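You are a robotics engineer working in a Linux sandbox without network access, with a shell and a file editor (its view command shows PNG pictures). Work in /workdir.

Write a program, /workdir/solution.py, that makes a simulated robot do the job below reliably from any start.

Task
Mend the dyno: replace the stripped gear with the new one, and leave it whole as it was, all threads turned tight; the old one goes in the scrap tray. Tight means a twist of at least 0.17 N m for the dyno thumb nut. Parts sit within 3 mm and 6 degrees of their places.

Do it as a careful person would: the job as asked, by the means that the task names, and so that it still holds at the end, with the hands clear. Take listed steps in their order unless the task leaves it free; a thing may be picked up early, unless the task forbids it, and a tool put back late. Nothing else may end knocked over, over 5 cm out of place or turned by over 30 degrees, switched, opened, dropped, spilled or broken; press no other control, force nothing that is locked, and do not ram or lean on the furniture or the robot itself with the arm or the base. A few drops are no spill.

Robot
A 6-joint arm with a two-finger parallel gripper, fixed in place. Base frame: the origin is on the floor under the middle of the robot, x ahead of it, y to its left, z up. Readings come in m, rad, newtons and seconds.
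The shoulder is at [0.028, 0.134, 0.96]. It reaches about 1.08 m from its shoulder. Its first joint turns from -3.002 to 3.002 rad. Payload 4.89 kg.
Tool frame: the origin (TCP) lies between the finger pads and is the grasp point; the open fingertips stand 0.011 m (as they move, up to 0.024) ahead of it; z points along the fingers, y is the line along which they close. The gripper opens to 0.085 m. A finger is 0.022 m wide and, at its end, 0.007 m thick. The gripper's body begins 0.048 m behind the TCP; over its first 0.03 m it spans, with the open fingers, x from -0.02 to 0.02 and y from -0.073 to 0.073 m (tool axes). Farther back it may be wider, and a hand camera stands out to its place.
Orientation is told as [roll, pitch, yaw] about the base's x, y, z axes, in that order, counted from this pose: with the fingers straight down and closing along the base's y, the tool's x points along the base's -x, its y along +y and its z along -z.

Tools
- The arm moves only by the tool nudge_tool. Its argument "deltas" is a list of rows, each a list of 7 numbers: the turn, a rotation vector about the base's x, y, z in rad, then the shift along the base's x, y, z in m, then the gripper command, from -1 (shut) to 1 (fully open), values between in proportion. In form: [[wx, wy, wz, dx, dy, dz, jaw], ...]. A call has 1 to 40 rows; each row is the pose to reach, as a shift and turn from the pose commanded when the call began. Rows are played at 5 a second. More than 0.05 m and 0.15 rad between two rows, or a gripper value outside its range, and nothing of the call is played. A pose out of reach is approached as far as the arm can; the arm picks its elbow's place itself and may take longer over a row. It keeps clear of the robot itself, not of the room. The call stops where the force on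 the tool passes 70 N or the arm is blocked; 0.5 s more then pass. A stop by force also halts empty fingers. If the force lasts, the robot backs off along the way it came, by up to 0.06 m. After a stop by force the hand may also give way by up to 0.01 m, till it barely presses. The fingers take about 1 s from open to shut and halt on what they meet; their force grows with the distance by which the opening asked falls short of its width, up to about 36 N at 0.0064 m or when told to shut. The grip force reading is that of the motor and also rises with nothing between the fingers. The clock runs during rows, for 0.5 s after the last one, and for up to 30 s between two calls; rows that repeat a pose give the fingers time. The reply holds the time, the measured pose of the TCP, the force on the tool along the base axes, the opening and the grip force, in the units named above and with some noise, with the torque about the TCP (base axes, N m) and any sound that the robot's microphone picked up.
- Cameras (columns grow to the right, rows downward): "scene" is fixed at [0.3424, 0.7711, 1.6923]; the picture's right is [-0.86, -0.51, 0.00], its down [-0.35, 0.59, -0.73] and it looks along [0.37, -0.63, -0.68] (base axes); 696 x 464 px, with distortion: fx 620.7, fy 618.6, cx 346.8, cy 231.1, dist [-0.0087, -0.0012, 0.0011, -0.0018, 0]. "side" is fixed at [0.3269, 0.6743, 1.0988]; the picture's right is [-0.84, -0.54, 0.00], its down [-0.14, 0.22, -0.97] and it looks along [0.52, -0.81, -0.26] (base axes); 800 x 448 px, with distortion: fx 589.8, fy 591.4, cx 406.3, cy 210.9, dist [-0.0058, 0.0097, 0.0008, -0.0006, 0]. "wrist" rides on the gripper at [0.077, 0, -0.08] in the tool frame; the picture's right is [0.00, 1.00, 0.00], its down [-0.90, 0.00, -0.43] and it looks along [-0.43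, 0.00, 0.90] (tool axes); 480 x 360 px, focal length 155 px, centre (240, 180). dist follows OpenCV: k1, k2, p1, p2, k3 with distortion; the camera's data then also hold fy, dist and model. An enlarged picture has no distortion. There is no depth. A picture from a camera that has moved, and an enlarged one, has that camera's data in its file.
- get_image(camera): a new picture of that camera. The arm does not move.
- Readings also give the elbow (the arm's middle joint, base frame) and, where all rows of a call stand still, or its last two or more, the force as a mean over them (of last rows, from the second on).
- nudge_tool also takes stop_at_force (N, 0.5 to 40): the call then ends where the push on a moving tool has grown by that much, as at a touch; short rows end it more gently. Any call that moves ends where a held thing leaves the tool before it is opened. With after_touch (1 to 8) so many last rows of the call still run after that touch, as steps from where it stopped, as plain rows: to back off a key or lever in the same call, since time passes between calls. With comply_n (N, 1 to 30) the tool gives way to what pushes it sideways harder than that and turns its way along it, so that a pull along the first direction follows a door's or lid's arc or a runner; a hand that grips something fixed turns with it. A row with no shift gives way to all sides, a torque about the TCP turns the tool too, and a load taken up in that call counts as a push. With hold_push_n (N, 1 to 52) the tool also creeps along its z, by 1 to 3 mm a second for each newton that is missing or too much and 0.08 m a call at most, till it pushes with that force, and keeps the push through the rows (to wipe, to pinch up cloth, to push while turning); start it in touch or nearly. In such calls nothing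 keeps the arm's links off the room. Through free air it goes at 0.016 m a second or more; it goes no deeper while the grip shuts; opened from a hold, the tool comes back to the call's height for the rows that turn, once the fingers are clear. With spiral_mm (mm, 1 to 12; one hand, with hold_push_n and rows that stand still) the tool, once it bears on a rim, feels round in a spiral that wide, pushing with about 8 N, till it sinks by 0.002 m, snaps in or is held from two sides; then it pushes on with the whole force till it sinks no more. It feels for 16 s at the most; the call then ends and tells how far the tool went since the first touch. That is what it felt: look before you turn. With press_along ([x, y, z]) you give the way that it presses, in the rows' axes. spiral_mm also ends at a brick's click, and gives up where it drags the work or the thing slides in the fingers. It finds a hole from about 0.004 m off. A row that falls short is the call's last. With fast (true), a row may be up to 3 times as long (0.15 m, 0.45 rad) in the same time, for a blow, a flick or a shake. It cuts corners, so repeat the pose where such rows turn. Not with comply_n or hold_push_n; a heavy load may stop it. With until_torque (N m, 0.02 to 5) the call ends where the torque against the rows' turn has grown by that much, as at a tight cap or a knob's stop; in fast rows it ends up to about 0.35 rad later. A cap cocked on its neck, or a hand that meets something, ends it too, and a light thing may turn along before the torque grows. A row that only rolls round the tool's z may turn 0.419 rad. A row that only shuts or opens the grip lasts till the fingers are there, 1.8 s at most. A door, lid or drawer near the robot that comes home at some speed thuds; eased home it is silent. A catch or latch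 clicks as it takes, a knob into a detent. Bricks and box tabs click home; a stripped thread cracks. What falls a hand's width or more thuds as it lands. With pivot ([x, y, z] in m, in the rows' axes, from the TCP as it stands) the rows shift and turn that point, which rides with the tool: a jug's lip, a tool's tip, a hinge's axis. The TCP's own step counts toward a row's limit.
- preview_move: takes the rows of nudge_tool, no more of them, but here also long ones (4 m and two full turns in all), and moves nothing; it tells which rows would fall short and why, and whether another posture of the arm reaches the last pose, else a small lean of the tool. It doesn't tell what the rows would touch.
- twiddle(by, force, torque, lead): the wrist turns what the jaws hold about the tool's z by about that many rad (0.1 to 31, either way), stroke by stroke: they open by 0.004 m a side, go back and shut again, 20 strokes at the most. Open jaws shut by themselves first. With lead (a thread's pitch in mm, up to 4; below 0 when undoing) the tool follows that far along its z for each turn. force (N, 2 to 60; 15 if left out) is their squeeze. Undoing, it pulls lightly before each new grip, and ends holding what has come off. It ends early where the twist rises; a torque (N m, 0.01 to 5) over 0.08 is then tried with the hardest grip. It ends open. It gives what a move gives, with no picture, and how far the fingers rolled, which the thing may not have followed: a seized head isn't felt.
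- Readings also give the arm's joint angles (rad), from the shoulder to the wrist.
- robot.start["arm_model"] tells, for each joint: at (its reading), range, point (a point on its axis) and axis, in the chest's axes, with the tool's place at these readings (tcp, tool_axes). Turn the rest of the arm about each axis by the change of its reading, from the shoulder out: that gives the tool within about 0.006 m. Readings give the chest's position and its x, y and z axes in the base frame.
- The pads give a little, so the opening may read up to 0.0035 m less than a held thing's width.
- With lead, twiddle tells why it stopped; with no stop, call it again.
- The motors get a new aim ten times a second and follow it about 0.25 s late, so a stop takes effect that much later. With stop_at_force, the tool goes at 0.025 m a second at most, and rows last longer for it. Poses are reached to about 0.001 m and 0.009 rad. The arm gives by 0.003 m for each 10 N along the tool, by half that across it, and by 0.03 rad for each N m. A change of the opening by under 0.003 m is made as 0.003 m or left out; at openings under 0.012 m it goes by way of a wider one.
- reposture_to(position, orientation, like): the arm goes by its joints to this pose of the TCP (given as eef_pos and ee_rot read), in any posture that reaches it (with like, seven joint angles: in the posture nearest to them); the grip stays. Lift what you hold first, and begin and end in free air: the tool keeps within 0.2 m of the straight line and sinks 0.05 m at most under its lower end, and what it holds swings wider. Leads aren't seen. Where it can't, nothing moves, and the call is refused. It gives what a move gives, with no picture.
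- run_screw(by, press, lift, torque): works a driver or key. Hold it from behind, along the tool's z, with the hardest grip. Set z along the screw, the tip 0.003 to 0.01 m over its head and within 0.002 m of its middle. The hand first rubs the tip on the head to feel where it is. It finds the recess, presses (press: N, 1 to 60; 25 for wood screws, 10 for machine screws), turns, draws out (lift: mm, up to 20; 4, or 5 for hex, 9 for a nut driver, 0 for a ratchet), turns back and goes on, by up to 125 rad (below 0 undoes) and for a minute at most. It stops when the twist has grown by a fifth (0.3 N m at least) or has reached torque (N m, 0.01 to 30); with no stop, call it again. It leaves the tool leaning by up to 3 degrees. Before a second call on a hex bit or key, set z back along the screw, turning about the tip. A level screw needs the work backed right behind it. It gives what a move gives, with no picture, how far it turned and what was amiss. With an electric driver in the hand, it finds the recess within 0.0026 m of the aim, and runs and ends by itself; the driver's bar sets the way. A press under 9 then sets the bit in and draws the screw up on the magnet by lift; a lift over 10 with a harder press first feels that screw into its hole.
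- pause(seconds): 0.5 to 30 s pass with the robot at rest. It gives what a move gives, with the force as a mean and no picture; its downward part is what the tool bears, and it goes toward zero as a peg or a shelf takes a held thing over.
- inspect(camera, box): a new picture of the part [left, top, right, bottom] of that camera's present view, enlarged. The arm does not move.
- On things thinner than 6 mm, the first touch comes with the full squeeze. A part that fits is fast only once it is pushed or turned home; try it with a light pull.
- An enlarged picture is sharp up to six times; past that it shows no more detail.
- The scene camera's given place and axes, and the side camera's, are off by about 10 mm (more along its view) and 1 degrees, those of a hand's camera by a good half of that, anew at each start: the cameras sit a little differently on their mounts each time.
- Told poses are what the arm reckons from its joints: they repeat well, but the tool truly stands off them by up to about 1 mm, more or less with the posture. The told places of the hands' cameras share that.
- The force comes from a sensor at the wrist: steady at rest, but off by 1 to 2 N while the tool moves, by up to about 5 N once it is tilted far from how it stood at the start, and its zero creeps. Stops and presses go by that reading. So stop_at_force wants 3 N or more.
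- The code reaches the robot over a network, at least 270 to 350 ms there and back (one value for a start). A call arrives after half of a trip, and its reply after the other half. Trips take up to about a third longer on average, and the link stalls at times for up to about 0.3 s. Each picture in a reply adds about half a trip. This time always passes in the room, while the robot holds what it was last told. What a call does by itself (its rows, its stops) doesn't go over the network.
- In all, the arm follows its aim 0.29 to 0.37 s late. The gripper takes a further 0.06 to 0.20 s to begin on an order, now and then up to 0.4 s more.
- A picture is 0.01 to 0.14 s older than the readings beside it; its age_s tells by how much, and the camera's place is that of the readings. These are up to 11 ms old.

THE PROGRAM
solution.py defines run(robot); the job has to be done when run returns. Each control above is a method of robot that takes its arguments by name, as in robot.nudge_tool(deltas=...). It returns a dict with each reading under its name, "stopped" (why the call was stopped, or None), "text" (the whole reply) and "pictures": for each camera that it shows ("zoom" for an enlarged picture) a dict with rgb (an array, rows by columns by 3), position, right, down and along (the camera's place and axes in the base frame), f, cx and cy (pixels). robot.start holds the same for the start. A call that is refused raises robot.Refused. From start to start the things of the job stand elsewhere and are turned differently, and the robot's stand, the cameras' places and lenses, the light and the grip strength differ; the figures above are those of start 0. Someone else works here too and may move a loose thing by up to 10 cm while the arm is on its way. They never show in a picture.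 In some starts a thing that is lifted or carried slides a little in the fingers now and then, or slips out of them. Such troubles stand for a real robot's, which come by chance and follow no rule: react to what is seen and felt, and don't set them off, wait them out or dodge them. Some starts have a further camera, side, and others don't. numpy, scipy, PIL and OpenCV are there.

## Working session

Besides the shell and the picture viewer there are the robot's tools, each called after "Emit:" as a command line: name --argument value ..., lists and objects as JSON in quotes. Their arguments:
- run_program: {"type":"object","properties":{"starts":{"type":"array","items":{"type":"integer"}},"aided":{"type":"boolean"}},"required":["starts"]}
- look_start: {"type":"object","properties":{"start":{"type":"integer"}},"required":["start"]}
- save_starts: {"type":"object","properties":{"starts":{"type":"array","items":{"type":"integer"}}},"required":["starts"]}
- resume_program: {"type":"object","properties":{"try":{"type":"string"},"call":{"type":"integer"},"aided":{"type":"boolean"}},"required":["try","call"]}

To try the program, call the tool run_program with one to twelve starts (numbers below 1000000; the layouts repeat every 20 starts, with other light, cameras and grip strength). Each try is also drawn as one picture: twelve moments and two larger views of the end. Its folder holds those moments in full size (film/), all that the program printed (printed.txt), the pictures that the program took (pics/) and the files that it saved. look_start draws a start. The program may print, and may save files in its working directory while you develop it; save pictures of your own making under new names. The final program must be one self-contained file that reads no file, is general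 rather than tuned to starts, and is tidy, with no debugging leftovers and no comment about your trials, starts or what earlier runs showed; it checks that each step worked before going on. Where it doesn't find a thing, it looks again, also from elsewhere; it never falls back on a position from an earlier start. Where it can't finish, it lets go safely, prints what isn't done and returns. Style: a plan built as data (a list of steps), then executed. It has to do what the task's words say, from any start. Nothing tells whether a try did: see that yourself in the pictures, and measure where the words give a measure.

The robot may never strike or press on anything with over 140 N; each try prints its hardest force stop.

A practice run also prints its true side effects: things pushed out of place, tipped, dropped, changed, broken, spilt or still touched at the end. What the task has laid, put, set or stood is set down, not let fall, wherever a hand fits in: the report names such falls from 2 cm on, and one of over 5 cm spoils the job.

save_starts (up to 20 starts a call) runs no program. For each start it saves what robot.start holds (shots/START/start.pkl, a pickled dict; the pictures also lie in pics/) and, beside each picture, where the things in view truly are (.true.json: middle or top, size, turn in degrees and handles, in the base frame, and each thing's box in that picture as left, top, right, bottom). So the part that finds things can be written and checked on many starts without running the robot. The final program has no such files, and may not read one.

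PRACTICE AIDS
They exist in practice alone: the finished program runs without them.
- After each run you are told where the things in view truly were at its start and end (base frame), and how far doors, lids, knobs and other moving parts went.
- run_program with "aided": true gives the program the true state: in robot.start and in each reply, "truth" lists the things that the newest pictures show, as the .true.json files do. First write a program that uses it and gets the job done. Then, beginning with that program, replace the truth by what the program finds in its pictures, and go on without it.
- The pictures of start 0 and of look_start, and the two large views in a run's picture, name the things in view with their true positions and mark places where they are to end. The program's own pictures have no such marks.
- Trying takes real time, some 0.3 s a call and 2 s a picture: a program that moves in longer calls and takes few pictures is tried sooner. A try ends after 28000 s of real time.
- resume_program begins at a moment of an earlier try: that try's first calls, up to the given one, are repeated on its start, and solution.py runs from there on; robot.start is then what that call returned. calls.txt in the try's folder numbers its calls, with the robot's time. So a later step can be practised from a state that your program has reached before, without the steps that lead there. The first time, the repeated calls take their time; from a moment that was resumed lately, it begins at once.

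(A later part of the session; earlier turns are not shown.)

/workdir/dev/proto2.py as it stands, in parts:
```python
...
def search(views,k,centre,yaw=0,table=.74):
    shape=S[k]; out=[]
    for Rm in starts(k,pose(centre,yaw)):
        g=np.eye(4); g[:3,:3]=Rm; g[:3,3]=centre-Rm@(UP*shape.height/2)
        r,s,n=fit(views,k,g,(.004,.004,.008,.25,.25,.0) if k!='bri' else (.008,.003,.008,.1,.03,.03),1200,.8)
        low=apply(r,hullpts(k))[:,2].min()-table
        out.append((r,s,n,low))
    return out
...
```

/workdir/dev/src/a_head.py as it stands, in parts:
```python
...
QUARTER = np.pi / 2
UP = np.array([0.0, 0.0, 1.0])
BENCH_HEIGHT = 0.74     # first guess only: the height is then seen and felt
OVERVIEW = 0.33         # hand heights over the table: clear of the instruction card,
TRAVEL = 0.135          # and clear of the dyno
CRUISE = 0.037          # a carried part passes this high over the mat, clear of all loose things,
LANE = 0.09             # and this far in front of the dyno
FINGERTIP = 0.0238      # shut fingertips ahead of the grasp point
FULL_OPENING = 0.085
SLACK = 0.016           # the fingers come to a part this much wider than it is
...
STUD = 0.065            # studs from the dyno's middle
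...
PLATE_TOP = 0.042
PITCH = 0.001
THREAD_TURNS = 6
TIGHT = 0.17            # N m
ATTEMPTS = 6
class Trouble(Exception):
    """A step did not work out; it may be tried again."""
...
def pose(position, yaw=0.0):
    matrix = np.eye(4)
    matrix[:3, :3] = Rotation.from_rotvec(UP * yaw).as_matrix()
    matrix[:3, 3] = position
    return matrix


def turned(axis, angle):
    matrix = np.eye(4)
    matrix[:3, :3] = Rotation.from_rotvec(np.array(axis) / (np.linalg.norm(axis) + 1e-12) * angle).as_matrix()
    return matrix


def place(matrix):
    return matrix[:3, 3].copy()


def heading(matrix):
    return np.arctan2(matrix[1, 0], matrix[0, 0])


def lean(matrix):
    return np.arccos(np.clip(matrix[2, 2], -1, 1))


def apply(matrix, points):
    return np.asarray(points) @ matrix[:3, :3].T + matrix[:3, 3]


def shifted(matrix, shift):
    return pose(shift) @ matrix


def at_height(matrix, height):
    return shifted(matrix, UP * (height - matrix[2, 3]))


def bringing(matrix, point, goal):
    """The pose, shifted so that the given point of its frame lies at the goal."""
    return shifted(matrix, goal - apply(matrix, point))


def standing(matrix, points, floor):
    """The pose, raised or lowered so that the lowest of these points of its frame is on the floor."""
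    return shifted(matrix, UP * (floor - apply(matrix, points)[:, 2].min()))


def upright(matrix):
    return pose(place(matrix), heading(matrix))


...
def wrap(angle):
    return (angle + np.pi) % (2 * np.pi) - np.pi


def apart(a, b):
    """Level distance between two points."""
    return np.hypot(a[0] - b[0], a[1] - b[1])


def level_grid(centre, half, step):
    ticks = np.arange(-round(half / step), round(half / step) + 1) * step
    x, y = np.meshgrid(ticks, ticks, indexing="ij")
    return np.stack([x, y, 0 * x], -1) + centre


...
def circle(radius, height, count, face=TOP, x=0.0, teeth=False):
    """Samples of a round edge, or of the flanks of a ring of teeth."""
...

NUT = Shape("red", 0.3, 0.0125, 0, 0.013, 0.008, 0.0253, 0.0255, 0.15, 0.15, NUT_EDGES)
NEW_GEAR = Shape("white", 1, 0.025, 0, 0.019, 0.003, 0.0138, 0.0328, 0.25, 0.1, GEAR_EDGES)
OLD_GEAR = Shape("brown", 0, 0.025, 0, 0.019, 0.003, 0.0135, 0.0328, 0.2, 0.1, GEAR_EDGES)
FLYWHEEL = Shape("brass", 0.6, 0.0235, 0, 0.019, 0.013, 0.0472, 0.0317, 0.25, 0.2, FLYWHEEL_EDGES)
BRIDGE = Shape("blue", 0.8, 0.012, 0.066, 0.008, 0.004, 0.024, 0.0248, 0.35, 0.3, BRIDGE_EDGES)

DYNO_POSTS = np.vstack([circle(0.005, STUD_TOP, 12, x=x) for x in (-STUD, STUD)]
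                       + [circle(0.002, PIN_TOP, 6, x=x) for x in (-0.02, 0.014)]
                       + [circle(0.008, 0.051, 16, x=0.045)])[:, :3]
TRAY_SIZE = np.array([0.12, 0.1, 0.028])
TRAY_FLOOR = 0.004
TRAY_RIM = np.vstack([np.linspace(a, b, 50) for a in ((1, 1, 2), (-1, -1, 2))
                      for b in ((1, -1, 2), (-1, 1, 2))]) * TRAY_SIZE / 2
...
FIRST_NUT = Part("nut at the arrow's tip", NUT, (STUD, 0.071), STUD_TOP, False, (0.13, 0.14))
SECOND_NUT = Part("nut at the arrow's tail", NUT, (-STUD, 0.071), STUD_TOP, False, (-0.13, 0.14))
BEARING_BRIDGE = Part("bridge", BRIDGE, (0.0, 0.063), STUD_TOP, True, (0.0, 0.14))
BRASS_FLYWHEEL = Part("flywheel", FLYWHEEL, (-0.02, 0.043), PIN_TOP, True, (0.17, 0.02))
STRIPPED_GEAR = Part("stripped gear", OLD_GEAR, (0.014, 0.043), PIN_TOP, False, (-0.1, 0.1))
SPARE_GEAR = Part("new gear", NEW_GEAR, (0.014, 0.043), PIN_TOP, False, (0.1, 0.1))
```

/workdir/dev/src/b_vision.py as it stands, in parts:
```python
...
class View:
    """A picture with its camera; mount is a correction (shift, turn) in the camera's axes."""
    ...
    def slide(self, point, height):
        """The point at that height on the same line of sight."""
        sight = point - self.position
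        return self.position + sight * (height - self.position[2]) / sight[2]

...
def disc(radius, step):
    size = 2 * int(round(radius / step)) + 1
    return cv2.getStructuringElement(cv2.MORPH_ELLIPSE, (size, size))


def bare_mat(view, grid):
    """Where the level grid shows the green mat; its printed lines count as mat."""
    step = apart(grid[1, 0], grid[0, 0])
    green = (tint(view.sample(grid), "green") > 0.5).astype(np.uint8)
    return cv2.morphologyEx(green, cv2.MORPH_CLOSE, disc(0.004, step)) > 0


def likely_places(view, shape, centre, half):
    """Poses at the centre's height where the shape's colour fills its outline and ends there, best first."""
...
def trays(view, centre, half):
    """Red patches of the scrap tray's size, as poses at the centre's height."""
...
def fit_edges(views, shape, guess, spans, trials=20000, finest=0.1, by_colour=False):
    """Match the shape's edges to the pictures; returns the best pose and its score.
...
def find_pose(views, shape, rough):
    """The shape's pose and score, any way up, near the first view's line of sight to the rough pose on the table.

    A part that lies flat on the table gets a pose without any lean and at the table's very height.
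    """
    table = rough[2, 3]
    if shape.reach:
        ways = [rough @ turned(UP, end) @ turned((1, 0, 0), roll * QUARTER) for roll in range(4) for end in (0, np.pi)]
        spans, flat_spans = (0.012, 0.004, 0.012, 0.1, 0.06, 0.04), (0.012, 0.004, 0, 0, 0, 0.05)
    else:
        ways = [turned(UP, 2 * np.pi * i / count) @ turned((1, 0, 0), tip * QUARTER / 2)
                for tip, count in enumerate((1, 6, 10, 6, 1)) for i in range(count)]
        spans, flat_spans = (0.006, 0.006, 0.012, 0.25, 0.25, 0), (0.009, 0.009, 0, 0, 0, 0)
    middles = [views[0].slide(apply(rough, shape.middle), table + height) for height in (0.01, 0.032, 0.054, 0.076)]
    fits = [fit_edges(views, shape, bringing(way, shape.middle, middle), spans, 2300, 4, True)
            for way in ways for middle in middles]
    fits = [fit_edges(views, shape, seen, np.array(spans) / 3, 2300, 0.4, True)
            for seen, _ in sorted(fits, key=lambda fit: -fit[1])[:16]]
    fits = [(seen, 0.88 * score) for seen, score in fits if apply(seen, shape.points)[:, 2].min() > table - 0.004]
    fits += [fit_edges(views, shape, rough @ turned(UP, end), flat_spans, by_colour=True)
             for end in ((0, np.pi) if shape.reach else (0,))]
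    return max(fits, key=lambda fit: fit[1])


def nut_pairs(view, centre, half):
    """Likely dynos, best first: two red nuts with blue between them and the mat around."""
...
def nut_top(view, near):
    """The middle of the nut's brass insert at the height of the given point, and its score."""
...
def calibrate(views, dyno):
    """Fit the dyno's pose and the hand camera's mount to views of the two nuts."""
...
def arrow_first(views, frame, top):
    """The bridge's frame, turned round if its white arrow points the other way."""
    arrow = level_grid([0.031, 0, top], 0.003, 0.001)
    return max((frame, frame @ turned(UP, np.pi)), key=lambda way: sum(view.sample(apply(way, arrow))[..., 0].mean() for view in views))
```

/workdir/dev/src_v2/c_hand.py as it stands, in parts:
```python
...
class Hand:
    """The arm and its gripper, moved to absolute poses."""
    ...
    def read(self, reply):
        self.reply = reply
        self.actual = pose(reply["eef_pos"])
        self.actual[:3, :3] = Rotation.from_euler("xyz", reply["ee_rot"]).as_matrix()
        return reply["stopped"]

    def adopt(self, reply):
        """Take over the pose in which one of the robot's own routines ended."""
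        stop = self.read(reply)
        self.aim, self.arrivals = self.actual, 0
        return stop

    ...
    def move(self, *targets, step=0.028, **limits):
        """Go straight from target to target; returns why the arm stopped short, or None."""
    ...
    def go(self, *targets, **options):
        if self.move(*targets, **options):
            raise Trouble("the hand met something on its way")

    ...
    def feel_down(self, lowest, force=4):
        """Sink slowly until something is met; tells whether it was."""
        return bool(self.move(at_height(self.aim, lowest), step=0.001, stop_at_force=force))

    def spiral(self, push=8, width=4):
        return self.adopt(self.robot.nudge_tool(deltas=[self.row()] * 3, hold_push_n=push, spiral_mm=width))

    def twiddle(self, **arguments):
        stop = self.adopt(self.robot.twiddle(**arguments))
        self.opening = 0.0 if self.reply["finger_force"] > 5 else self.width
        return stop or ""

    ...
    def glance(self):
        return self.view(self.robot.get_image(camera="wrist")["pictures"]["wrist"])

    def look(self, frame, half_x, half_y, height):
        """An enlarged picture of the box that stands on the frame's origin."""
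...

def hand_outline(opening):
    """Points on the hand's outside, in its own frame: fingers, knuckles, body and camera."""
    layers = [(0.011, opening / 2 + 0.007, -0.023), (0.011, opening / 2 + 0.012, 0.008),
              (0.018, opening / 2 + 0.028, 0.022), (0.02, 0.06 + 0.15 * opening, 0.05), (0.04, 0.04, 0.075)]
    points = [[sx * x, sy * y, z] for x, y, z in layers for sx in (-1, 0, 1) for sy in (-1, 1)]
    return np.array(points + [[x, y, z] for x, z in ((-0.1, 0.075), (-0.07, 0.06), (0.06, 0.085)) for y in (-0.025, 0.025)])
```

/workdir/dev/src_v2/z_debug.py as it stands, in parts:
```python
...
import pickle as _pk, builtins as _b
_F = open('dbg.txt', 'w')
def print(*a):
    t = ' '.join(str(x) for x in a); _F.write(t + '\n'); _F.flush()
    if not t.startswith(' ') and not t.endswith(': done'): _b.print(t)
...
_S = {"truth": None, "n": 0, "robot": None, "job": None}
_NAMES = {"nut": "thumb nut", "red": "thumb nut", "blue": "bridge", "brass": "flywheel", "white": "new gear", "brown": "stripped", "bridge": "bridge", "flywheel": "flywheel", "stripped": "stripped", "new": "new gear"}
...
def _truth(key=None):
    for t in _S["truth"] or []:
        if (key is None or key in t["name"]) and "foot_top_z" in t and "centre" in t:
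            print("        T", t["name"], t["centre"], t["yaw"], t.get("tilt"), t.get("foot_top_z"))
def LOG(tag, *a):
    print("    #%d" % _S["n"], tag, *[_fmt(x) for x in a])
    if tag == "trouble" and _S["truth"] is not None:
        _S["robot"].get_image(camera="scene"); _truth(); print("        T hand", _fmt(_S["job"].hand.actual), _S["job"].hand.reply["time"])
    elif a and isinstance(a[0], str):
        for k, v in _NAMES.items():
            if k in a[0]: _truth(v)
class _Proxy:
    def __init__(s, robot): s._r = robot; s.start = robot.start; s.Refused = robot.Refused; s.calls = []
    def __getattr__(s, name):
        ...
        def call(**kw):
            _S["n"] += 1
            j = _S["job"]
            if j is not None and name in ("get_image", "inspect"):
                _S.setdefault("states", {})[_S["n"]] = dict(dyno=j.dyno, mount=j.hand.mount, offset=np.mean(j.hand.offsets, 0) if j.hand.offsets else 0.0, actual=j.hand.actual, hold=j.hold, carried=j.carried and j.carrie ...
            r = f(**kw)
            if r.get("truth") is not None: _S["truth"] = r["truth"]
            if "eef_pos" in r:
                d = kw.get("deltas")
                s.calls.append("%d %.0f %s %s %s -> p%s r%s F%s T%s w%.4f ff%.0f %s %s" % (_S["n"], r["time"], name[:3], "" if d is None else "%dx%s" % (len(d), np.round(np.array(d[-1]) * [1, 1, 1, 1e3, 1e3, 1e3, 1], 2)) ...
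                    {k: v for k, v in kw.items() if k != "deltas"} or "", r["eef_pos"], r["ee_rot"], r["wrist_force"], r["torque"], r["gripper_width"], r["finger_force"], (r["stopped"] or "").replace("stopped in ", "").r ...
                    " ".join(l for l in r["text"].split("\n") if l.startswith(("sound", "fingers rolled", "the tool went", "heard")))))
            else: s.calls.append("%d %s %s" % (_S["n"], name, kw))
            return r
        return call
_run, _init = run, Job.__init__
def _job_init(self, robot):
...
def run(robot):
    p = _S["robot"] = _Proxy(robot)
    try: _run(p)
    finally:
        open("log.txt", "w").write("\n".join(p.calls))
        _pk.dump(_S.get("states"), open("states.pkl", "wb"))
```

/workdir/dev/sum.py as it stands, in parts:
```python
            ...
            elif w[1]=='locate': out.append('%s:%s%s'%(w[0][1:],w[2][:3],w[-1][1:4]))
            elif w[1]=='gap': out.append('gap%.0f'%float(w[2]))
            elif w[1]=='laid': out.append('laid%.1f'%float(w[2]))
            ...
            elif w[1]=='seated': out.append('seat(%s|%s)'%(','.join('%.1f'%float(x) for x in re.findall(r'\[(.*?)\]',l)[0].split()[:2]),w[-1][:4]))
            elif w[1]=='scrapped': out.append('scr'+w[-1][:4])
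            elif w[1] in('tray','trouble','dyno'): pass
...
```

```bash
cd /workdir && python3 - <<'E'
p='dev/src/a_head.py'; s=open(p).read()
s=s.replace('0.0255, 0.15, 0.15, NUT','0.0255, 0.14, 0.3, NUT').replace('0.0328, 0.25, 0.1, GEAR','0.0328, 0.24, 0.17, GEAR').replace('0.0328, 0.2, 0.1, GEAR','0.0328, 0.24, 0.11, GEAR').replace('0.0317, 0.25, 0.2, FLY','0.0317, 0.3, 0.3, FLY').replace('0.0248, 0.35, 0.3, BRI','0.0248, 0.42, 0.42, BRI')
open(p,'w').write(s)
p='dev/src/b_vision.py'; s=open(p).read()
s=s.replace('0.88 * score','0.92 * score')
open(p,'w').write(s)
p='dev/src/c_hand.py'; s=open(p).read()
a=s.index('def hand_outline')
s=s[:a]+'''def fingertip(opening):
    """How far the fingertips stand ahead of the grasp point."""
    return np.interp(opening, (0.025, 0.035, 0.047, 0.06, FULL_OPENING), (FINGERTIP, 0.023, 0.0213, 0.0188, 0.011))


def hand_outline(width):
    """Points on the hand, in its own frame, as it comes to a thing of that width and shuts on it."""
    half, tip = (width + SLACK) / 2, fingertip(width)
    layers = np.array([(0.011, half, -tip), (0.011, half + 0.007, -tip), (0.011, half + 0.008, 0.018 - tip),
                       (0.011, half + 0.012, 0.031 - tip), (0.018, half + 0.028, 0.045 - tip),
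                       (0.02, 0.06 + 0.3 * half, 0.048), (0.04, 0.06 + 0.3 * half, 0.078)])
    layers = np.vstack([np.linspace(a, b, 5) for a, b in zip(layers, layers[1:])])
    fingers = [layers * (x, y, 1) for x in np.linspace(-1, 1, 7) for y in (-1, 1)]
    camera = [np.linspace((-0.04, y, 0.07), (-0.07, y, 0.06), 6) for y in np.linspace(-0.025, 0.025, 7)]
    camera += [np.linspace((-0.07, y, 0.06), (-0.1, y, 0.075), 6) for y in np.linspace(-0.025, 0.025, 7)]
    wrist = [circle(0.06, height, 36)[:, :3] for height in np.arange(0.085, 0.3, 0.02)]
    return np.vstack(fingers + camera + wrist)
'''
open(p,'w').write(s)
E
cat > dev/src/d_job.py <<'E'
# ---------------------------------------------------------------- the job

# Hand poses about the dyno: away from the robot, along the dyno, over the table, yaw.
MEASURING_POSES = [(-0.01, 0, 0.15, 0), (-0.02, 0.04, 0.19, QUARTER / 2), (0, 0.06, 0.17, QUARTER),
                   (-0.04, 0, 0.22, 0), (-0.02, -0.04, 0.19, -QUARTER / 2), (0, -0.06, 0.17, -QUARTER)]
LOOKOUTS = [(-0.04, 0, 0.26, 0), (-0.04, 0.2, 0.26, 0), (-0.04, -0.2, 0.26, 0),
            (0.02, 0.1, OVERVIEW, 0), (0.02, -0.1, OVERVIEW, 0)]
YAWS = np.radians(np.arange(-90, 91, 15))
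LEANS = np.radians([50, 40, 20])
MAP_STEP = 0.002
MAP_HALF = 0.46
MAP = level_grid(np.zeros(3), MAP_HALF, MAP_STEP)


class Job:
    def __init__(self, robot):
        self.robot = robot
        self.hand = Hand(robot)
        self.dyno = None        # its frame, on the table
        self.bench = None       # the same, turned so that x points away from the robot
        self.tray = None
        self.bare = None        # where the latest survey showed free mat
        self.mounted = {FIRST_NUT, SECOND_NUT, BEARING_BRIDGE, BRASS_FLYWHEEL, STRIPPED_GEAR}
        self.screwed = {FIRST_NUT, SECOND_NUT}
        self.loose = {}         # part: where it was last seen
        self.carried = None     # the part in the fingers,
        self.hold = None        # its pose in the hand's frame,
        self.width = None       # and its width there

    # ---- places

    @property
    def table(self):
        return self.dyno[2, 3]

    def set_dyno(self, frame):
        self.dyno = frame
        self.bench = max((frame @ turned(UP, turn) for turn in (QUARTER, -QUARTER)),
                         key=lambda way: way[:2, 0] @ way[:2, 3])

    def on_bench(self, x, y, z, yaw=0.0):
        return self.bench @ pose([x, y, z], yaw)

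    def local(self, points):
        return apply(np.linalg.inv(self.bench), points)

    def yaw(self, frame):
        return wrap(heading(frame) - heading(self.bench))

    def seat(self, part):
        """The part's pose on the dyno; a nut that is not screwed down rests on the thread's start."""
        unscrewed = part.shape is NUT and part not in self.screwed
        return self.dyno @ pose([part.seat[0], 0, part.seat[1] + unscrewed * THREAD_TURNS * PITCH])

    def others(self, part):
        """Where all the other parts are."""
        places = {**self.loose, **{other: self.seat(other) for other in self.mounted}}
        return {other: there for other, there in places.items() if other is not part}

    def working_pose(self, part):
        """The hand's pose when it holds the part on its seat."""
        return pose(place(self.seat(part)) + UP * part.shape.grip, heading(self.bench) + QUARTER * part.crosswise)

    def travel(self, target):
        self.hand.travel(target, self.table + TRAVEL)

    def rise(self):
        if self.hand.aim[2, 3] < self.table + TRAVEL - 0.002:
            self.hand.go(at_height(self.hand.aim, self.table + TRAVEL))

    # ---- room on the table

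    def cells(self, points):
        return tuple(np.clip(np.round((self.local(points)[:, :2] + MAP_HALF) / MAP_STEP), 0, len(MAP) - 1).astype(int).T)

    def relief(self, part):
        """A map of the heights of the dyno, the card behind it, the tray and the other parts, with a margin."""
        x, y, _ = np.moveaxis(MAP, -1, 0)
        heights = np.max([0.009 * ((abs(x) < 0.045) & (abs(y) < 0.094)),
                          PLATE_TOP * ((abs(x) < 0.035) & (abs(y) < 0.076)),
                          np.clip((x - 0.072) / 0.32, 0, 0.3) * (abs(y) < 0.3)], 0)
        things = [apply(there, other.shape.points) for other, there in self.others(part).items()]
        things.append(apply(self.dyno, DYNO_POSTS))
        if self.tray is not None:
            things.append(apply(self.tray, TRAY_RIM))
        points = np.vstack(things)
        np.maximum.at(heights, self.cells(points), points[:, 2] - self.table)
        return cv2.dilate(heights, disc(0.004, MAP_STEP))

    def with_room(self, part, grips):
        """The first of the grips (hand pose, width) at which the hand is clear of all else, or None."""
        relief = self.relief(part)
        for target, width in grips:
            points = apply(target, hand_outline(width))
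            if (points[:, 2] - self.table > relief[self.cells(points)]).all():
                return target, width
        return None

    def survey(self, lookout):
        self.hand.opening = FULL_OPENING
        self.travel(self.on_bench(*lookout))
        return bare_mat(self.hand.glance(), apply(self.bench, MAP))

    def free_spot(self, part):
        """A bare place with room for the part and the hand, near its usual one and if possible off the lane."""
        shape = part.shape
        x, y, _ = np.moveaxis(MAP, -1, 0)
        clear_of_dyno = (x <= 0) & (np.hypot(x, np.maximum(abs(y) - 0.077, 0)) > 0.1)
        usual = self.local(apply(self.dyno, [part.aside[0], 0, 0])) - [part.aside[1], 0, 0]
        cost = np.linalg.norm(MAP - usual, axis=-1) + 3 * np.maximum(shape.radius + 0.03 - abs(x + LANE), 0)
        if self.carried is None:
            self.bare = self.survey(LOOKOUTS[0])
        for lookout in LOOKOUTS[1:]:
            free = self.bare & (self.relief(self.carried) == 0)
            room = cv2.distanceTransform(np.pad(free, 1).astype(np.uint8), cv2.DIST_L2, 5)[1:-1, 1:-1]
            room = cv2.erode(room * MAP_STEP, np.ones((1, 2 * round(shape.reach / MAP_STEP) + 1), np.uint8))
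            fit = clear_of_dyno & (room > shape.radius + 0.02)
            if fit.any():
                return pose(apply(self.bench, MAP[fit][cost[fit].argmin()]), heading(self.dyno))
            if self.carried is None:
                self.bare |= self.survey(lookout)
        raise Trouble("there is no free place on the mat")

    # ---- getting to know the dyno

    def find_dyno(self):
        hand = self.hand
        nut_height = FIRST_NUT.seat[1] + NUT.height
        level = BENCH_HEIGHT + OVERVIEW
        area = np.array([0.7, 0.1, BENCH_HEIGHT + nut_height])
        for vantage in (None, (0.5, 0.1), (0.6, 0.35), (0.6, -0.15)):
            if vantage:
                hand.travel(pose([*vantage, level]), level)
            pictures = [self.robot.get_image(camera=name)["pictures"][name] for name in ("scene", "wrist")]
            pairs = [pair for picture in pictures for pair in nut_pairs(View(picture), area, 0.6)]
            for _, a, b in sorted(pairs, key=lambda pair: -pair[0])[:3]:
                middle = (a + b) / 2
                hand.travel(pose([middle[0] - 0.05, middle[1], level]), level)
                view = hand.look(pose(middle), 0.1, 0.14, 0)
                for _, a, b in nut_pairs(view, middle, 0.15)[:2]:
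                    (a, first), (b, second) = nut_top(view, a), nut_top(view, b)
                    scale = 2 * STUD / max(apart(a, b), 1e-3)
                    if min(first, second) > 0.35 and abs(scale - 1) < 0.2:
                        middle = view.position + ((a + b) / 2 - view.position) * scale
                        self.set_dyno(pose(middle - UP * nut_height, np.arctan2(*(a - b)[1::-1])))
                        return
        raise Trouble("the dyno is not to be seen")

    def feel_table(self):
        hand = self.hand
        spot = self.free_spot(FIRST_NUT)
        hand.opening = 0.0
        self.travel(pose(place(spot) + UP * (FINGERTIP + 0.018), heading(self.bench)))
        touched = hand.feel_down(self.table + FINGERTIP - 0.018)
        height = hand.height - FINGERTIP
        self.rise()
        if not touched or height > self.table + 0.014:
            raise Trouble("the table is not where it was seen")
        self.set_dyno(at_height(self.dyno, height))

    def measure_dyno(self):
        self.hand.opening = FULL_OPENING
        views = []
        for viewpoint in MEASURING_POSES:
            self.travel(self.on_bench(*viewpoint))
            views.append(self.hand.look(self.dyno, 0.095, 0.04, 0.075))
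        frame, self.hand.mount = calibrate(views, self.dyno)
        self.set_dyno(arrow_first(views, frame, BEARING_BRIDGE.seat[1] + BRIDGE.height))
        LOG("dyno", self.dyno, self.hand.mount * 1e3)

    # ---- finding things

    def close_up(self, shape, frame, margin):
        return self.hand.look(frame, shape.radius + shape.reach + margin, shape.radius + margin, shape.height)

    def is_seated(self, part):
        shape, seat = part.shape, self.seat(part)
        self.hand.opening = 0.06
        self.travel(pose([*seat[:2, 3], self.table + TRAVEL + 0.01], heading(self.bench)))
        seen, score = fit_edges([self.close_up(shape, seat, 0.008)], shape, seat,
                                (0.003, 0.003, 0, 0, 0, 0.01 * bool(shape.reach)))
        LOG("seated", part.name, (place(seen) - place(seat)) * 1e3, score)
        return score > shape.faint and apart(place(seen), place(seat)) < 0.002

    def vantages(self, near):
        """Take the hand to one place for looking after the other, the first of them over the given pose."""
        self.hand.opening = FULL_OPENING
        lookouts = list(LOOKOUTS)
        if near is not None:
            x, y, _ = self.local(place(near))
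            lookouts.insert(0, (min(x, 0), y, 0.18, 0))
        for lookout in lookouts:
            self.travel(self.on_bench(*lookout))
            yield np.array([*self.hand.aim[:2, 3], self.table])

    def sightings(self, part, view, centre):
        """Places on the table behind which the part may show in the view; the likeliest first."""
        shape = part.shape

        def is_news(rough):
            sight = apply(rough, shape.middle)
            x, y, _ = self.local(sight)
            middles = [apply(there, other.shape.middle) for other, there in self.others(part).items()]
            return (x < 0.1 or abs(y) > 0.2) and all(apart(view.slide(sight, at[2]), at) > 0.012 for at in middles)

        yield from list(filter(is_news, likely_places(view, shape, centre, 0.42)))[:2]
        if part in self.loose and apart(centre, place(self.dyno)) < 0.1:
            on_plate = at_height(self.dyno, self.table + PLATE_TOP)
            view = self.hand.look(on_plate, 0.09, 0.05, shape.height)
            seen, _ = fit_edges([view], shape, on_plate, (0.07, 0.035, 0, 0, 0, 0), 10000, 1, True)
            yield bringing(seen, shape.middle, view.slide(apply(seen, shape.middle), self.table + shape.height / 2))

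    def examine(self, shape, rough, first):
        """Look from three sides at what the first view shows there; its pose if it is the shape, else None."""
        centre = first.slide(apply(rough, shape.middle), self.table + 0.025)
        x, y, _ = self.local(centre)
        views = []
        for back, side in ((0, -0.08), (0.07, 0), (0, 0.08)):
            self.travel(self.on_bench(min(x + 0.02, 0) - back, y + side, 0.15))
            views.append(self.close_up(shape, bringing(rough, shape.middle, centre), 0.035))
        seen, score = find_pose([first, *views], shape, rough)
        LOG("examine", shape.colour, seen, score, lean(seen) * 57.3)
        return seen if score > shape.sure else None

    def locate(self, part):
        """Find a loose part, however it lies."""
        shape, examined = part.shape, []
        for centre in self.vantages(self.loose.get(part)):
            lookout = self.hand.aim
            for rough in self.sightings(part, self.hand.glance(), centre):
                if all(apart(place(rough), earlier) > 0.01 for earlier in examined):
                    examined.append(place(rough))
                    self.travel(lookout)
                    view = self.close_up(shape, rough, 0.03)
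                    nearer = likely_places(view, shape, place(rough), shape.radius + shape.reach + 0.015)
                    near = [better for better in nearer if apart(place(better), place(rough)) < 0.015]
                    seen = self.examine(shape, (near + [rough])[0], view)
                    if seen is not None:
                        self.loose[part] = seen
                        return seen
                    self.travel(lookout)
        raise Trouble(f"the {part.name} is not to be seen")

    def find_tray(self):
        for centre in self.vantages(self.tray):
            for rough in trays(self.hand.glance(), centre, 0.5):
                x, y, _ = self.local(place(rough))
                self.travel(self.on_bench(min(x + 0.04, 0.02), y, 0.24))
                for seen in trays(self.hand.look(rough, 0.11, 0.11, TRAY_SIZE[2]), place(rough), 0.13):
                    self.tray = seen
                    return
        raise Trouble("the scrap tray is not to be seen")

    # ---- taking parts

    def holds(self):
        return abs(self.hand.width - self.width) < 0.004

    def grasp(self, part, seen, target, width):
        hand = self.hand
        hand.opening = width + SLACK
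        self.travel(shifted(target, UP * 0.03))
        hand.go(target, step=0.003, stop_at_force=6)
        hand.fingers(0.0)
        self.carried, self.width, self.hold = part, width, np.linalg.inv(hand.actual) @ seen
        if not self.holds():
            raise Trouble("the fingers missed it")

    def see_hold(self, depth=0.0):
        """See how the part sits in the working grip; depth bounds how far it may have slid up or down."""
        shape = self.carried.shape
        expected = self.hand.actual @ pose(place(self.hold) * (1, 0, 1), np.pi * round(heading(self.hold) / np.pi))
        seen, score = fit_edges([self.close_up(shape, expected, 0.006)], shape, expected,
                                (0.009, 0.0012, depth, 0, 0, 0.012 * bool(shape.reach)))
        LOG("hold", self.carried.name, seen, score, np.linalg.inv(self.hand.actual) @ seen, score)
        if score < shape.faint:
            raise Trouble("it has shifted in the fingers")
        self.hold = np.linalg.inv(self.hand.actual) @ seen

    def unscrew(self, nut):
        hand = self.hand
        target = self.working_pose(nut)
        hand.opening = NUT.width + SLACK
        self.travel(shifted(target, UP * 0.03))
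        for turns in range(THREAD_TURNS + 4):
            undone = min(turns, THREAD_TURNS) * (nut in self.screwed)
            hand.go(shifted(target, UP * PITCH * undone), step=0.005, stop_at_force=8)
            if "come off" in hand.twiddle(by=-2 * np.pi, lead=-1000 * PITCH, force=30):
                self.screwed.discard(nut)
                self.carried, self.width, self.hold = nut, NUT.width, pose([0, 0, -NUT.grip])
                hand.go(at_height(target, hand.height))
                return
        raise Trouble("the nut does not come off")

    def take_off(self, part):
        """Take a part from its seat."""
        shape = part.shape
        if shape is NUT:
            self.unscrew(part)
        else:
            self.grasp(part, self.seat(part), self.working_pose(part), shape.width)
            self.hand.go(at_height(self.hand.aim, self.table + part.tip - 0.003 + shape.grip), step=0.004, stop_at_force=20)
        self.mounted.discard(part)

    def working_grips(self, part, seen):
        """Upright grips on a part that lies flat, the handiest first."""
        yaws = [wrap(self.yaw(seen) + end) for end in (0, np.pi)] if part.shape.reach else YAWS
        for yaw in sorted(yaws, key=lambda yaw: abs(yaw - QUARTER * part.crosswise)):
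            if abs(yaw) < 1.15 * QUARTER:
                yield pose(place(seen) + UP * part.shape.grip, heading(self.bench) + yaw), part.shape.width

    def righting_grips(self, part, seen):
        """Grips across a part that lies anyhow; first those in which it can be turned farthest upright."""
        shape = part.shape
        floor = max(apply(seen, shape.points)[:, 2].min(), self.table) + 0.0015
        if shape.reach:
            ways = [(seen[:3, axis] * end, width, along, 0.0) for axis, width in ((1, shape.width), (2, shape.height))
                    for end in (1, -1) for along in (0, -0.03, 0.03, -0.055, 0.055)]
        else:
            ways = [(seen[:3, :3] @ [np.cos(a), np.sin(a), 0], 2 * shape.radius, 0.0, pitch)
                    for a in np.radians(np.arange(0, 360, 10)) for pitch in (0, *LEANS, *-LEANS)]
        grips = []
        for closing, width, along, pitch in ways:
            if abs(closing[2]) < 0.3:
                target = pose(np.zeros(3), np.arctan2(-closing[0], closing[1]))
                yaw = self.yaw(target)
                target = target @ turned((1, 0, 0), np.arcsin(closing[2])) @ turned((0, 1, 0), pitch)
                target = bringing(target, -0.016 * UP, apply(seen, (along, 0, shape.waist)))
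                target = max(target, standing(target, hand_outline(width), floor), key=lambda way: way[2, 3])
                awry = lean(np.linalg.inv(target) @ seen)
                cost = (10 * max(awry - LEANS[1], 0) + awry + 3 * lean(target) + 4 * abs(closing[2])
                        + 20 * abs(along) + 0.1 * abs(yaw))
                waist = apply(np.linalg.inv(target) @ seen, (along, 0, shape.waist))
                if abs(yaw) < 1.1 * QUARTER and waist[2] > -0.028:
                    grips.append((cost, target, width))
        return [grip[1:] for grip in sorted(grips, key=lambda grip: grip[0])]

    def pull_clear(self, part, seen):
        """Draw a part that the fingers cannot get round toward the robot, with the shut fingertips on its top."""
        hand = self.hand
        top = apply(seen, part.shape.middle) + UP * part.shape.height / 2
        if top[2] > self.table + 0.03:
            raise Trouble("the fingers cannot get at it")
        hand.opening = 0.0
        self.travel(pose(top + UP * (FINGERTIP + 0.012), heading(self.bench)))
        hand.feel_down(top[2] + FINGERTIP - 0.004)
        hand.move(shifted(hand.aim, self.bench[:3, 0] * -0.05), step=0.004, hold_push_n=5)
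        hand.adopt(hand.reply)
        self.rise()

    def pick_up(self, part):
        """Take a loose part in the working grip; one that lies badly is first put right."""
        shape = part.shape
        for _ in range(5):
            seen = self.locate(part)
            if np.linalg.norm(place(seen) - place(self.seat(part))) < 0.003 and self.is_seated(part):
                self.mounted.add(part)
                raise Trouble("it is back on its seat")
            flat = lean(seen) < 0.001 and abs(seen[2, 3] - self.table) < 0.0001
            grip = flat and self.with_room(part, self.working_grips(part, seen))
            if grip:
                self.hand.opening = 0.06
                self.travel(shifted(grip[0], UP * 0.06))
                seen, score = fit_edges([self.close_up(shape, seen, 0.01)], shape, seen, (0.002, 0.002, 0, 0, 0, 0))
                LOG("last", shape.colour, seen, score)
                if score > shape.faint:
                    self.grasp(part, seen, *grip)
                    self.see_hold()
                    return
                continue
            if shape.reach and lean(seen) > 1.5 * QUARTER:
                raise Trouble("it lies upside down")
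            grip = self.with_room(part, self.righting_grips(part, seen))
            LOG("right", grip and grip[0], grip and grip[1])
            if grip:
                spot = self.free_spot(part)
                self.grasp(part, seen, *grip)
                self.lay_on(spot)
            else:
                self.pull_clear(part, seen)
        raise Trouble("it does not come to lie well")

    def fetch(self, part):
        if part in self.mounted:
            self.take_off(part)
        else:
            self.pick_up(part)

    # ---- carrying and putting down

    def clearing(self, target, floor):
        """The hand's pose, raised or lowered so that it and the carried part just clear the floor."""
        return standing(target, np.vstack([apply(self.hold, self.carried.shape.points), hand_outline(self.width)]), floor)

    def carry(self, target):
        """Take the held part to the target by the lane before the dyno, high only over the dyno itself."""
        part, start = self.carried, self.hand.aim
        swing = part.shape.reach * np.sin(min(abs(self.yaw(target) - self.yaw(start)), QUARTER))

        def way_out(end):
            x, y, _ = self.local(place(end))
            by_dyno = x > 0.015 - LANE and abs(y) < 0.125
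            floor = self.table + (part.tip + 0.01 if by_dyno else CRUISE)
            over = self.clearing(upright(end), floor)
            edge = shifted(over, self.bench[:3, 0] * min(0, -0.04 - part.shape.radius - x) * by_dyno)
            gate = shifted(over, self.bench[:3, 0] * min(0, -LANE - swing - x))
            return [self.clearing(end, floor), over, edge, self.clearing(gate, self.table + CRUISE)]

        out, back = way_out(start), way_out(target)
        if abs(self.yaw(target) - self.yaw(start)) > 1.5 * QUARTER:
            out.append(pose((place(out[-1]) + place(back[-1])) / 2, heading(self.bench)))
        self.hand.go(*out, *back[::-1], target)
        if not self.holds():
            raise Trouble("it slipped out of the fingers")

    def release(self):
        hand = self.hand
        part, self.carried = self.carried, None
        self.loose[part] = hand.actual @ self.hold
        hand.fingers(self.width + SLACK)
        if lean(hand.aim) > 0.1:
            hand.go(hand.aim @ pose(UP * 0.03))
        self.rise()

    def resting_poses(self, goal):
        """Hand poses that set the carried part down on the goal, first those that bring it farthest upright."""
        shape, awry = self.carried.shape, lean(self.hold)
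        yaws = sorted(YAWS, key=lambda yaw: abs(yaw - self.yaw(self.hand.aim)))
        if shape.reach:
            yaws = [yaw for yaw in yaws if abs(yaw) > 0.99 * QUARTER] + yaws
        for angle in (*np.minimum(LEANS, awry), 0):
            for yaw in yaws:
                target = self.on_bench(0, 0, 0, yaw) @ turned(np.cross(self.hold[:3, 2], UP), angle)
                yield self.clearing(bringing(target, apply(self.hold, shape.middle), place(goal)), goal[2, 3]), self.width

    def lay_on(self, goal):
        hand = self.hand
        grip = self.with_room(self.carried, ((shifted(target, UP * 0.001), width) for target, width in self.resting_poses(goal)))
        if grip:
            target = grip[0]
            self.carry(shifted(target, UP * 0.03))
            touched = hand.move(shifted(target, UP * 0.008), step=0.005, stop_at_force=5) or hand.feel_down(target[2, 3] - 0.012)
            LOG("laid", (hand.height - target[2, 3]) * 1e3, target)
            if touched and hand.height < target[2, 3] + 0.007:
                self.release()
                return
        self.bare &= np.linalg.norm(MAP - self.local(place(goal)), axis=-1) > 0.08
        raise Trouble("it does not come down freely there")

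    def set_aside(self, part):
        spot = self.free_spot(part)
        self.fetch(part)
        self.lay_on(spot)

    def is_scrapped(self, part):
        self.find_tray()
        if part in self.mounted:
            return False
        inside = apply(np.linalg.inv(self.tray) @ self.locate(part), part.shape.points)
        LOG("scrapped", abs(inside).max(0) * 1e3, inside[:, 2].min() * 1e3)
        return (abs(inside[:, :2]) < TRAY_SIZE[:2] / 2).all() and inside[:, 2].min() < TRAY_FLOOR + 0.005

    def scrap(self, part):
        if not self.is_scrapped(part):
            self.fetch(part)
            self.lay_on(shifted(self.tray, UP * TRAY_FLOOR))
            if not self.is_scrapped(part):
                raise Trouble("it does not lie in the tray")

    def fit(self, part):
        """Put the part on its pin or studs."""
        if part in self.mounted:
            return
        hand, goal = self.hand, self.seat(part)
        self.pick_up(part)
        yaw = heading(goal) - heading(self.hold) if part.shape.reach else heading(self.working_pose(part))
        target = bringing(turned(UP, yaw), place(self.hold), place(goal))
        self.carry(shifted(target, UP * (self.table + part.tip + 0.006 - goal[2, 3])))
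        for attempt in range(4):
            hand.feel_down(goal[2, 3] - self.hold[2, 3] - 0.008)
            self.see_hold(0.005)
            error = place(hand.actual @ self.hold) - place(goal)
            LOG("gap", error[2] * 1e3, error * 1e3)
            if error[2] < 0.0035:
                break
            if np.hypot(*error[:2]) > 0.0015 and attempt < 2:
                hand.go(shifted(hand.aim, UP * 0.005), shifted(hand.aim, UP * 0.004 - error * [1, 1, 0]))
                continue
            hand.spiral()
            error = place(hand.actual @ self.hold) - place(goal)
            LOG("spiral", error * 1e3)
            if error[2] < 0.0035:
                break
        else:
            raise Trouble("it does not go onto its seat")
        self.release()
        if not self.is_seated(part):
            raise Trouble("it does not sit in its place")
        self.mounted.add(part)

    def tighten(self, nut):
        hand = self.hand
        self.screwed.add(nut)
        target = self.working_pose(nut)
        hand.opening = NUT.width + SLACK
        self.travel(shifted(target, UP * 0.03))
        for turns in range(THREAD_TURNS + 3):
            hand.go(shifted(target, UP * PITCH * max(THREAD_TURNS - turns - 1, 0)), step=0.005, stop_at_force=8)
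            if "twist" in hand.twiddle(by=2 * np.pi, lead=1000 * PITCH, torque=0.3, force=15):
                break
        hand.go(target, step=0.005)
        free = hand.reply["torque"][2]
        hand.fingers(0.0)
        twists, twist = [], 0.0
        while len(twists) < 16 and twist < 1.6 * TIGHT:
            hand.go(hand.aim @ turned(UP, -0.02))
            twists.append(hand.reply["torque"][2] - free)
            if len(twists) >= 3:
                twist = max(twist, np.median(twists[-3:]))
        LOG("twist", twist, np.array(twists), turns)
        hand.fingers(NUT.width + SLACK)
        self.rise()
        if twist < 1.2 * TIGHT:
            raise Trouble("the nut is not tight")
        if not self.is_seated(nut):
            raise Trouble("the nut is not down on the bridge")

    def withdraw(self):
        self.hand.opening = FULL_OPENING
        self.travel(self.on_bench(-0.12, 0, 0.28))

    def recover(self):
        """After trouble: empty the hand safely, and see whether a lost part fell onto its seat."""
        part = self.carried
        if part and self.holds() and part not in self.mounted:
            self.lay_on(self.free_spot(part))
        elif part:
            self.release()
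            self.mounted.discard(part)
            x, y, _ = self.local(place(self.loose[part]))
            if abs(x) < 0.06 and abs(y) < 0.1 and self.is_seated(part):
                self.mounted.add(part)
        elif self.dyno is not None:
            self.rise()

E
cat > dev/src/e_plan.py <<'E'

PLAN = [
    ("find the dyno", Job.find_dyno),
    ("feel the table's height", Job.feel_table),
    ("measure the dyno", Job.measure_dyno),
    ("find the scrap tray", Job.find_tray),
    ("find the new gear", Job.locate, SPARE_GEAR),
    ("take off the first nut", Job.set_aside, FIRST_NUT),
    ("take off the second nut", Job.set_aside, SECOND_NUT),
    ("take off the bridge", Job.set_aside, BEARING_BRIDGE),
    ("take off the flywheel", Job.set_aside, BRASS_FLYWHEEL),
    ("put the stripped gear in the scrap tray", Job.scrap, STRIPPED_GEAR),
    ("fit the new gear", Job.fit, SPARE_GEAR),
    ("fit the flywheel", Job.fit, BRASS_FLYWHEEL),
    ("fit the bridge", Job.fit, BEARING_BRIDGE),
    ("put on the first nut", Job.fit, FIRST_NUT),
    ("tighten the first nut", Job.tighten, FIRST_NUT),
    ("put on the second nut", Job.fit, SECOND_NUT),
    ("tighten the second nut", Job.tighten, SECOND_NUT),
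    ("take the hand away", Job.withdraw),
]


def carry_out(job, title, action, *arguments):
    """Do one step of the plan, trying again after trouble; tells whether it is done."""
    for attempt in range(ATTEMPTS):
        try:
            if attempt:
                job.recover()
            action(job, *arguments)
        except (Trouble, job.robot.Refused) as trouble:
            print(f"{title}: {trouble}")
            LOG("trouble")
        else:
            print(f"{title}: done")
            return True
    return False


def run(robot):
    job = Job(robot)
    for index, step in enumerate(PLAN):
        if not carry_out(job, *step):
            if job.dyno is not None and carry_out(job, "let go", Job.recover):
                carry_out(job, *PLAN[-1])
            print("Not done: " + "; ".join(title for title, *_ in PLAN[index:-1]))
            return
    print("The dyno is mended.")
E
python3 - <<'E'
p='/workdir/dev/src/z_debug.py'; s=open(p).read()
s=s.replace('''            r = f(**kw)
''','''            cut = None
            if name == "nudge_tool" and _S.get("carry") and j.carried is not None and _S["rng"].random() < INJECT.get(j.carried.shape.colour, 0) and _S.setdefault("drops", 0) < MAXDROPS:
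                d = kw["deltas"]; P = j.local(place(j.hand.aim) + np.array(d)[:, 3:6])
                risky = [i for i in range(1, len(d)) if -0.08 < P[i, 0] < -0.008 and abs(P[i, 1]) < 0.1 and abs(P[i, 0] - P[i - 1, 0]) > 0.002]
                if risky:
                    cut = _S["rng"].choice(risky); _S["drops"] += 1
                    kw["deltas"] = [r_[:6] + [2 * (j.width + 0.006) / FULL_OPENING - 1 if i >= cut else r_[6]] for i, r_ in enumerate(d[:cut + 4])]
            r = f(**kw)
            if cut is not None:
                r = dict(r, stopped="INJECTED: the held thing left the tool", gripper_width=0.0); print("    #%d inject" % _S["n"], P[cut] * 1e3)
''')
s=s.replace('''_run, _init = run''','''_carry = Job.carry
def _job_carry(self, target):
    _S["carry"] = True
    try: _carry(self, target)
    finally: _S["carry"] = False
Job.carry = _job_carry
_run, _init = run''')
s=s.replace('''    p = _S["robot"] = _Proxy(robot)
''','''    p = _S["robot"] = _Proxy(robot)
    _S["rng"] = np.random.default_rng([SEED, int(robot.start["pictures"]["wrist"]["rgb"].sum())])
''')
s=s.replace('''_F = open(''','''INJECT, MAXDROPS, SEED = {}, 0, 0
_F = open(''')
s=s.replace('''    if tag == "trouble" and''','''    if tag == "examine" and _S["truth"] is not None:
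        c = apply(a[1], UP * 0.008); best = min((t for t in _S["truth"] if "centre" in t and _NAMES[a[0]] in t["name"]), key=lambda t: np.linalg.norm(c - t["centre"]), default=None)
        if best: print("    #%d truth %.0f %d" % (_S["n"], np.linalg.norm(c - best["centre"]) * 1e3, best["tilt"]), best["centre"])
    elif tag == "trouble" and''')
s=s.replace('''    elif a and isinstance(a[0], str):
        for k, v in _NAMES.items():
            if k in a[0]: _truth(v)
''','')
open(p,'w').write(s)
p='/workdir/dev/sum.py'; s=open(p).read()
s=s.replace("            elif w[1]=='gap'","""            elif w[1]=='examine': out.append('%s:%s%s/%.0f'%(w[0][1:],w[2][:3],w[-2][1:4],float(w[-1])))
            elif w[1]=='truth':
                if float(w[2])>4.5 or w[3]!='0': out.append('T(%smm,%s)'%(w[2],w[3]))
            elif w[1]=='last':
                if float(w[-1])<.3: out.append('last'+w[-1][1:4])
            elif w[1]=='right': out.append('RIGHT'+(re.search(r'\\|(.*?)>',l)[1] if '|' in l else 'None'))
            elif w[1]=='gap'""")
s=s.replace("out.append('scr'+w[-1][:4])","out.append('scr'+w[-1][:3])")
open(p,'w').write(s)
E
cat > dev/build.sh <<'E'
#!/bin/sh
# build.sh [final | "INJECT, MAXDROPS, SEED"]
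cd /workdir/dev/src
cat a_head.py b_vision.py > ../vis.py
if [ "$1" = final ]; then cat a_head.py b_vision.py c_hand.py d_job.py e_plan.py | grep -v '^ *LOG(' > ../../solution.py
else cat a_head.py b_vision.py c_hand.py d_job.py e_plan.py z_debug.py > ../../solution.py
  [ -n "$1" ] && sed -i "s/^INJECT, MAXDROPS, SEED = .*/INJECT, MAXDROPS, SEED = $1/" ../../solution.py; fi
python3 -m py_compile ../../solution.py
E
dev/build.sh; python3 -m pyflakes solution.py 2>&1 | head
```

```text
python3.13: No module named pyflakes
```

Emit:
run_program --starts '[8,12,14]' --aided true

```text
start 8: the program ran to its end; ended at 1646 s after 351 calls; force stops 0; side effects: none; picture: runs/020_start8/film.png
truly, at the start (base frame, m): new gear middle [0.793, 0.306, 0.749], turned 62.0 degrees; brass flywheel middle [0.765, 0.125, 0.792], turned -90.0 degrees; bearing bridge middle [0.765, 0.145, 0.807], turned -90.0 degrees; dyno thumb nut middle [0.765, 0.21, 0.818], turned -90.0 degrees; dyno thumb nut middle [0.765, 0.08, 0.818], turned -90.0 degrees; stripped gear middle [0.765, 0.159, 0.792], turned -90.0 degrees; scrap tray inside top [0.728, -0.194, 0.744], turned -79.0 degrees; dyno leaflet middle [0.939, 0.131, 0.883], turned -93.0 degrees
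truly, at the end (base frame, m): new gear middle [0.765, 0.159, 0.792], turned 62.0 degrees; brass flywheel middle [0.765, 0.125, 0.792], turned -91.0 degrees; bearing bridge middle [0.765, 0.145, 0.807], turned -90.0 degrees; dyno thumb nut middle [0.765, 0.21, 0.818], turned -118.0 degrees; dyno thumb nut middle [0.765, 0.08, 0.818], turned -122.0 degrees; stripped gear middle [0.73, -0.193, 0.753], turned -90.0 degrees; scrap tray inside top [0.728, -0.194, 0.744], turned -79.0 degrees; dyno leaflet middle [0.939, 0.131, 0.883], turned -93.0 degrees; scrap tray middle [0.728, -0.194, 0.754], turned -79.0 degrees
put the stripped gear in the scrap tray: it slipped out of the fingers
put on the second nut: it slipped out of the fingers
The dyno is mended.

start 12: the program ran to its end; ended at 1059 s after 296 calls; force stops 0; side effects: none; picture: runs/020_start12/film.png
truly, at the start (base frame, m): new gear middle [0.636, 0.153, 0.749], turned -49.0 degrees; brass flywheel middle [0.765, 0.125, 0.792], turned -90.0 degrees; bearing bridge middle [0.765, 0.145, 0.807], turned -90.0 degrees; dyno thumb nut middle [0.765, 0.21, 0.818], turned -90.0 degrees; dyno thumb nut middle [0.765, 0.08, 0.818], turned -90.0 degrees; stripped gear middle [0.765, 0.159, 0.792], turned -90.0 degrees; scrap tray inside top [0.844, -0.098, 0.744], turned -88.0 degrees
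truly, at the end (base frame, m): new gear middle [0.636, 0.153, 0.749], turned -49.0 degrees; brass flywheel middle [0.745, 0.321, 0.749], turned -90.0 degrees; bearing bridge middle [0.716, -0.048, 0.744], turned -90.0 degrees; dyno thumb nut middle [0.625, 0.275, 0.746], turned -90.0 degrees; dyno thumb nut middle [0.624, 0.015, 0.746], turned -89.0 degrees; stripped gear middle [0.621, 0.076, 0.749], turned -90.0 degrees; scrap tray inside top [0.844, -0.098, 0.744], turned -88.0 degrees; dyno leaflet middle [0.956, 0.201, 0.883], turned -90.0 degrees; scrap tray middle [0.844, -0.098, 0.754], turned -88.0 degrees
put the stripped gear in the scrap tray: it does not come down freely there
put the stripped gear in the scrap tray: it does not come down freely there
put the stripped gear in the scrap tray: it does not come down freely there
put the stripped gear in the scrap tray: it does not come down freely there
put the stripped gear in the scrap tray: it does not come down freely there
put the stripped gear in the scrap tray: it does not come down freely there
Not done: put the stripped gear in the scrap tray; fit the new gear; fit the flywheel; fit the bridge; put on the first nut; tighten the first nut; put on the second nut; tighten the second nut

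start 14: the program ran to its end; ended at 1589 s after 357 calls; force stops 0; side effects: none; picture: runs/020_start14/film.png
truly, at the start (base frame, m): new gear middle [0.809, 0.308, 0.749], turned 83.0 degrees; brass flywheel middle [0.765, 0.075, 0.792], turned -90.0 degrees; bearing bridge middle [0.765, 0.095, 0.807], turned -90.0 degrees; dyno thumb nut middle [0.765, 0.16, 0.818], turned -90.0 degrees; dyno thumb nut middle [0.765, 0.03, 0.818], turned -90.0 degrees; stripped gear middle [0.765, 0.109, 0.792], turned -90.0 degrees; scrap tray inside top [0.686, -0.091, 0.744], turned -88.0 degrees
truly, at the end (base frame, m): new gear middle [0.765, 0.109, 0.792], turned 87.0 degrees; brass flywheel middle [0.765, 0.075, 0.792], turned -90.0 degrees; bearing bridge middle [0.765, 0.096, 0.807], turned -90.0 degrees; dyno thumb nut middle [0.765, 0.16, 0.818], turned -118.0 degrees; dyno thumb nut middle [0.765, 0.03, 0.818], turned -120.0 degrees; stripped gear middle [0.687, -0.091, 0.753], turned -90.0 degrees; scrap tray inside top [0.686, -0.091, 0.744], turned -88.0 degrees; scrap tray middle [0.686, -0.091, 0.754], turned -88.0 degrees; dyno leaflet middle [0.954, 0.128, 0.883], turned -91.0 degrees
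take off the bridge: it slipped out of the fingers
fit the flywheel: the fingers missed it
fit the bridge: it slipped out of the fingers
The dyno is mended.
```

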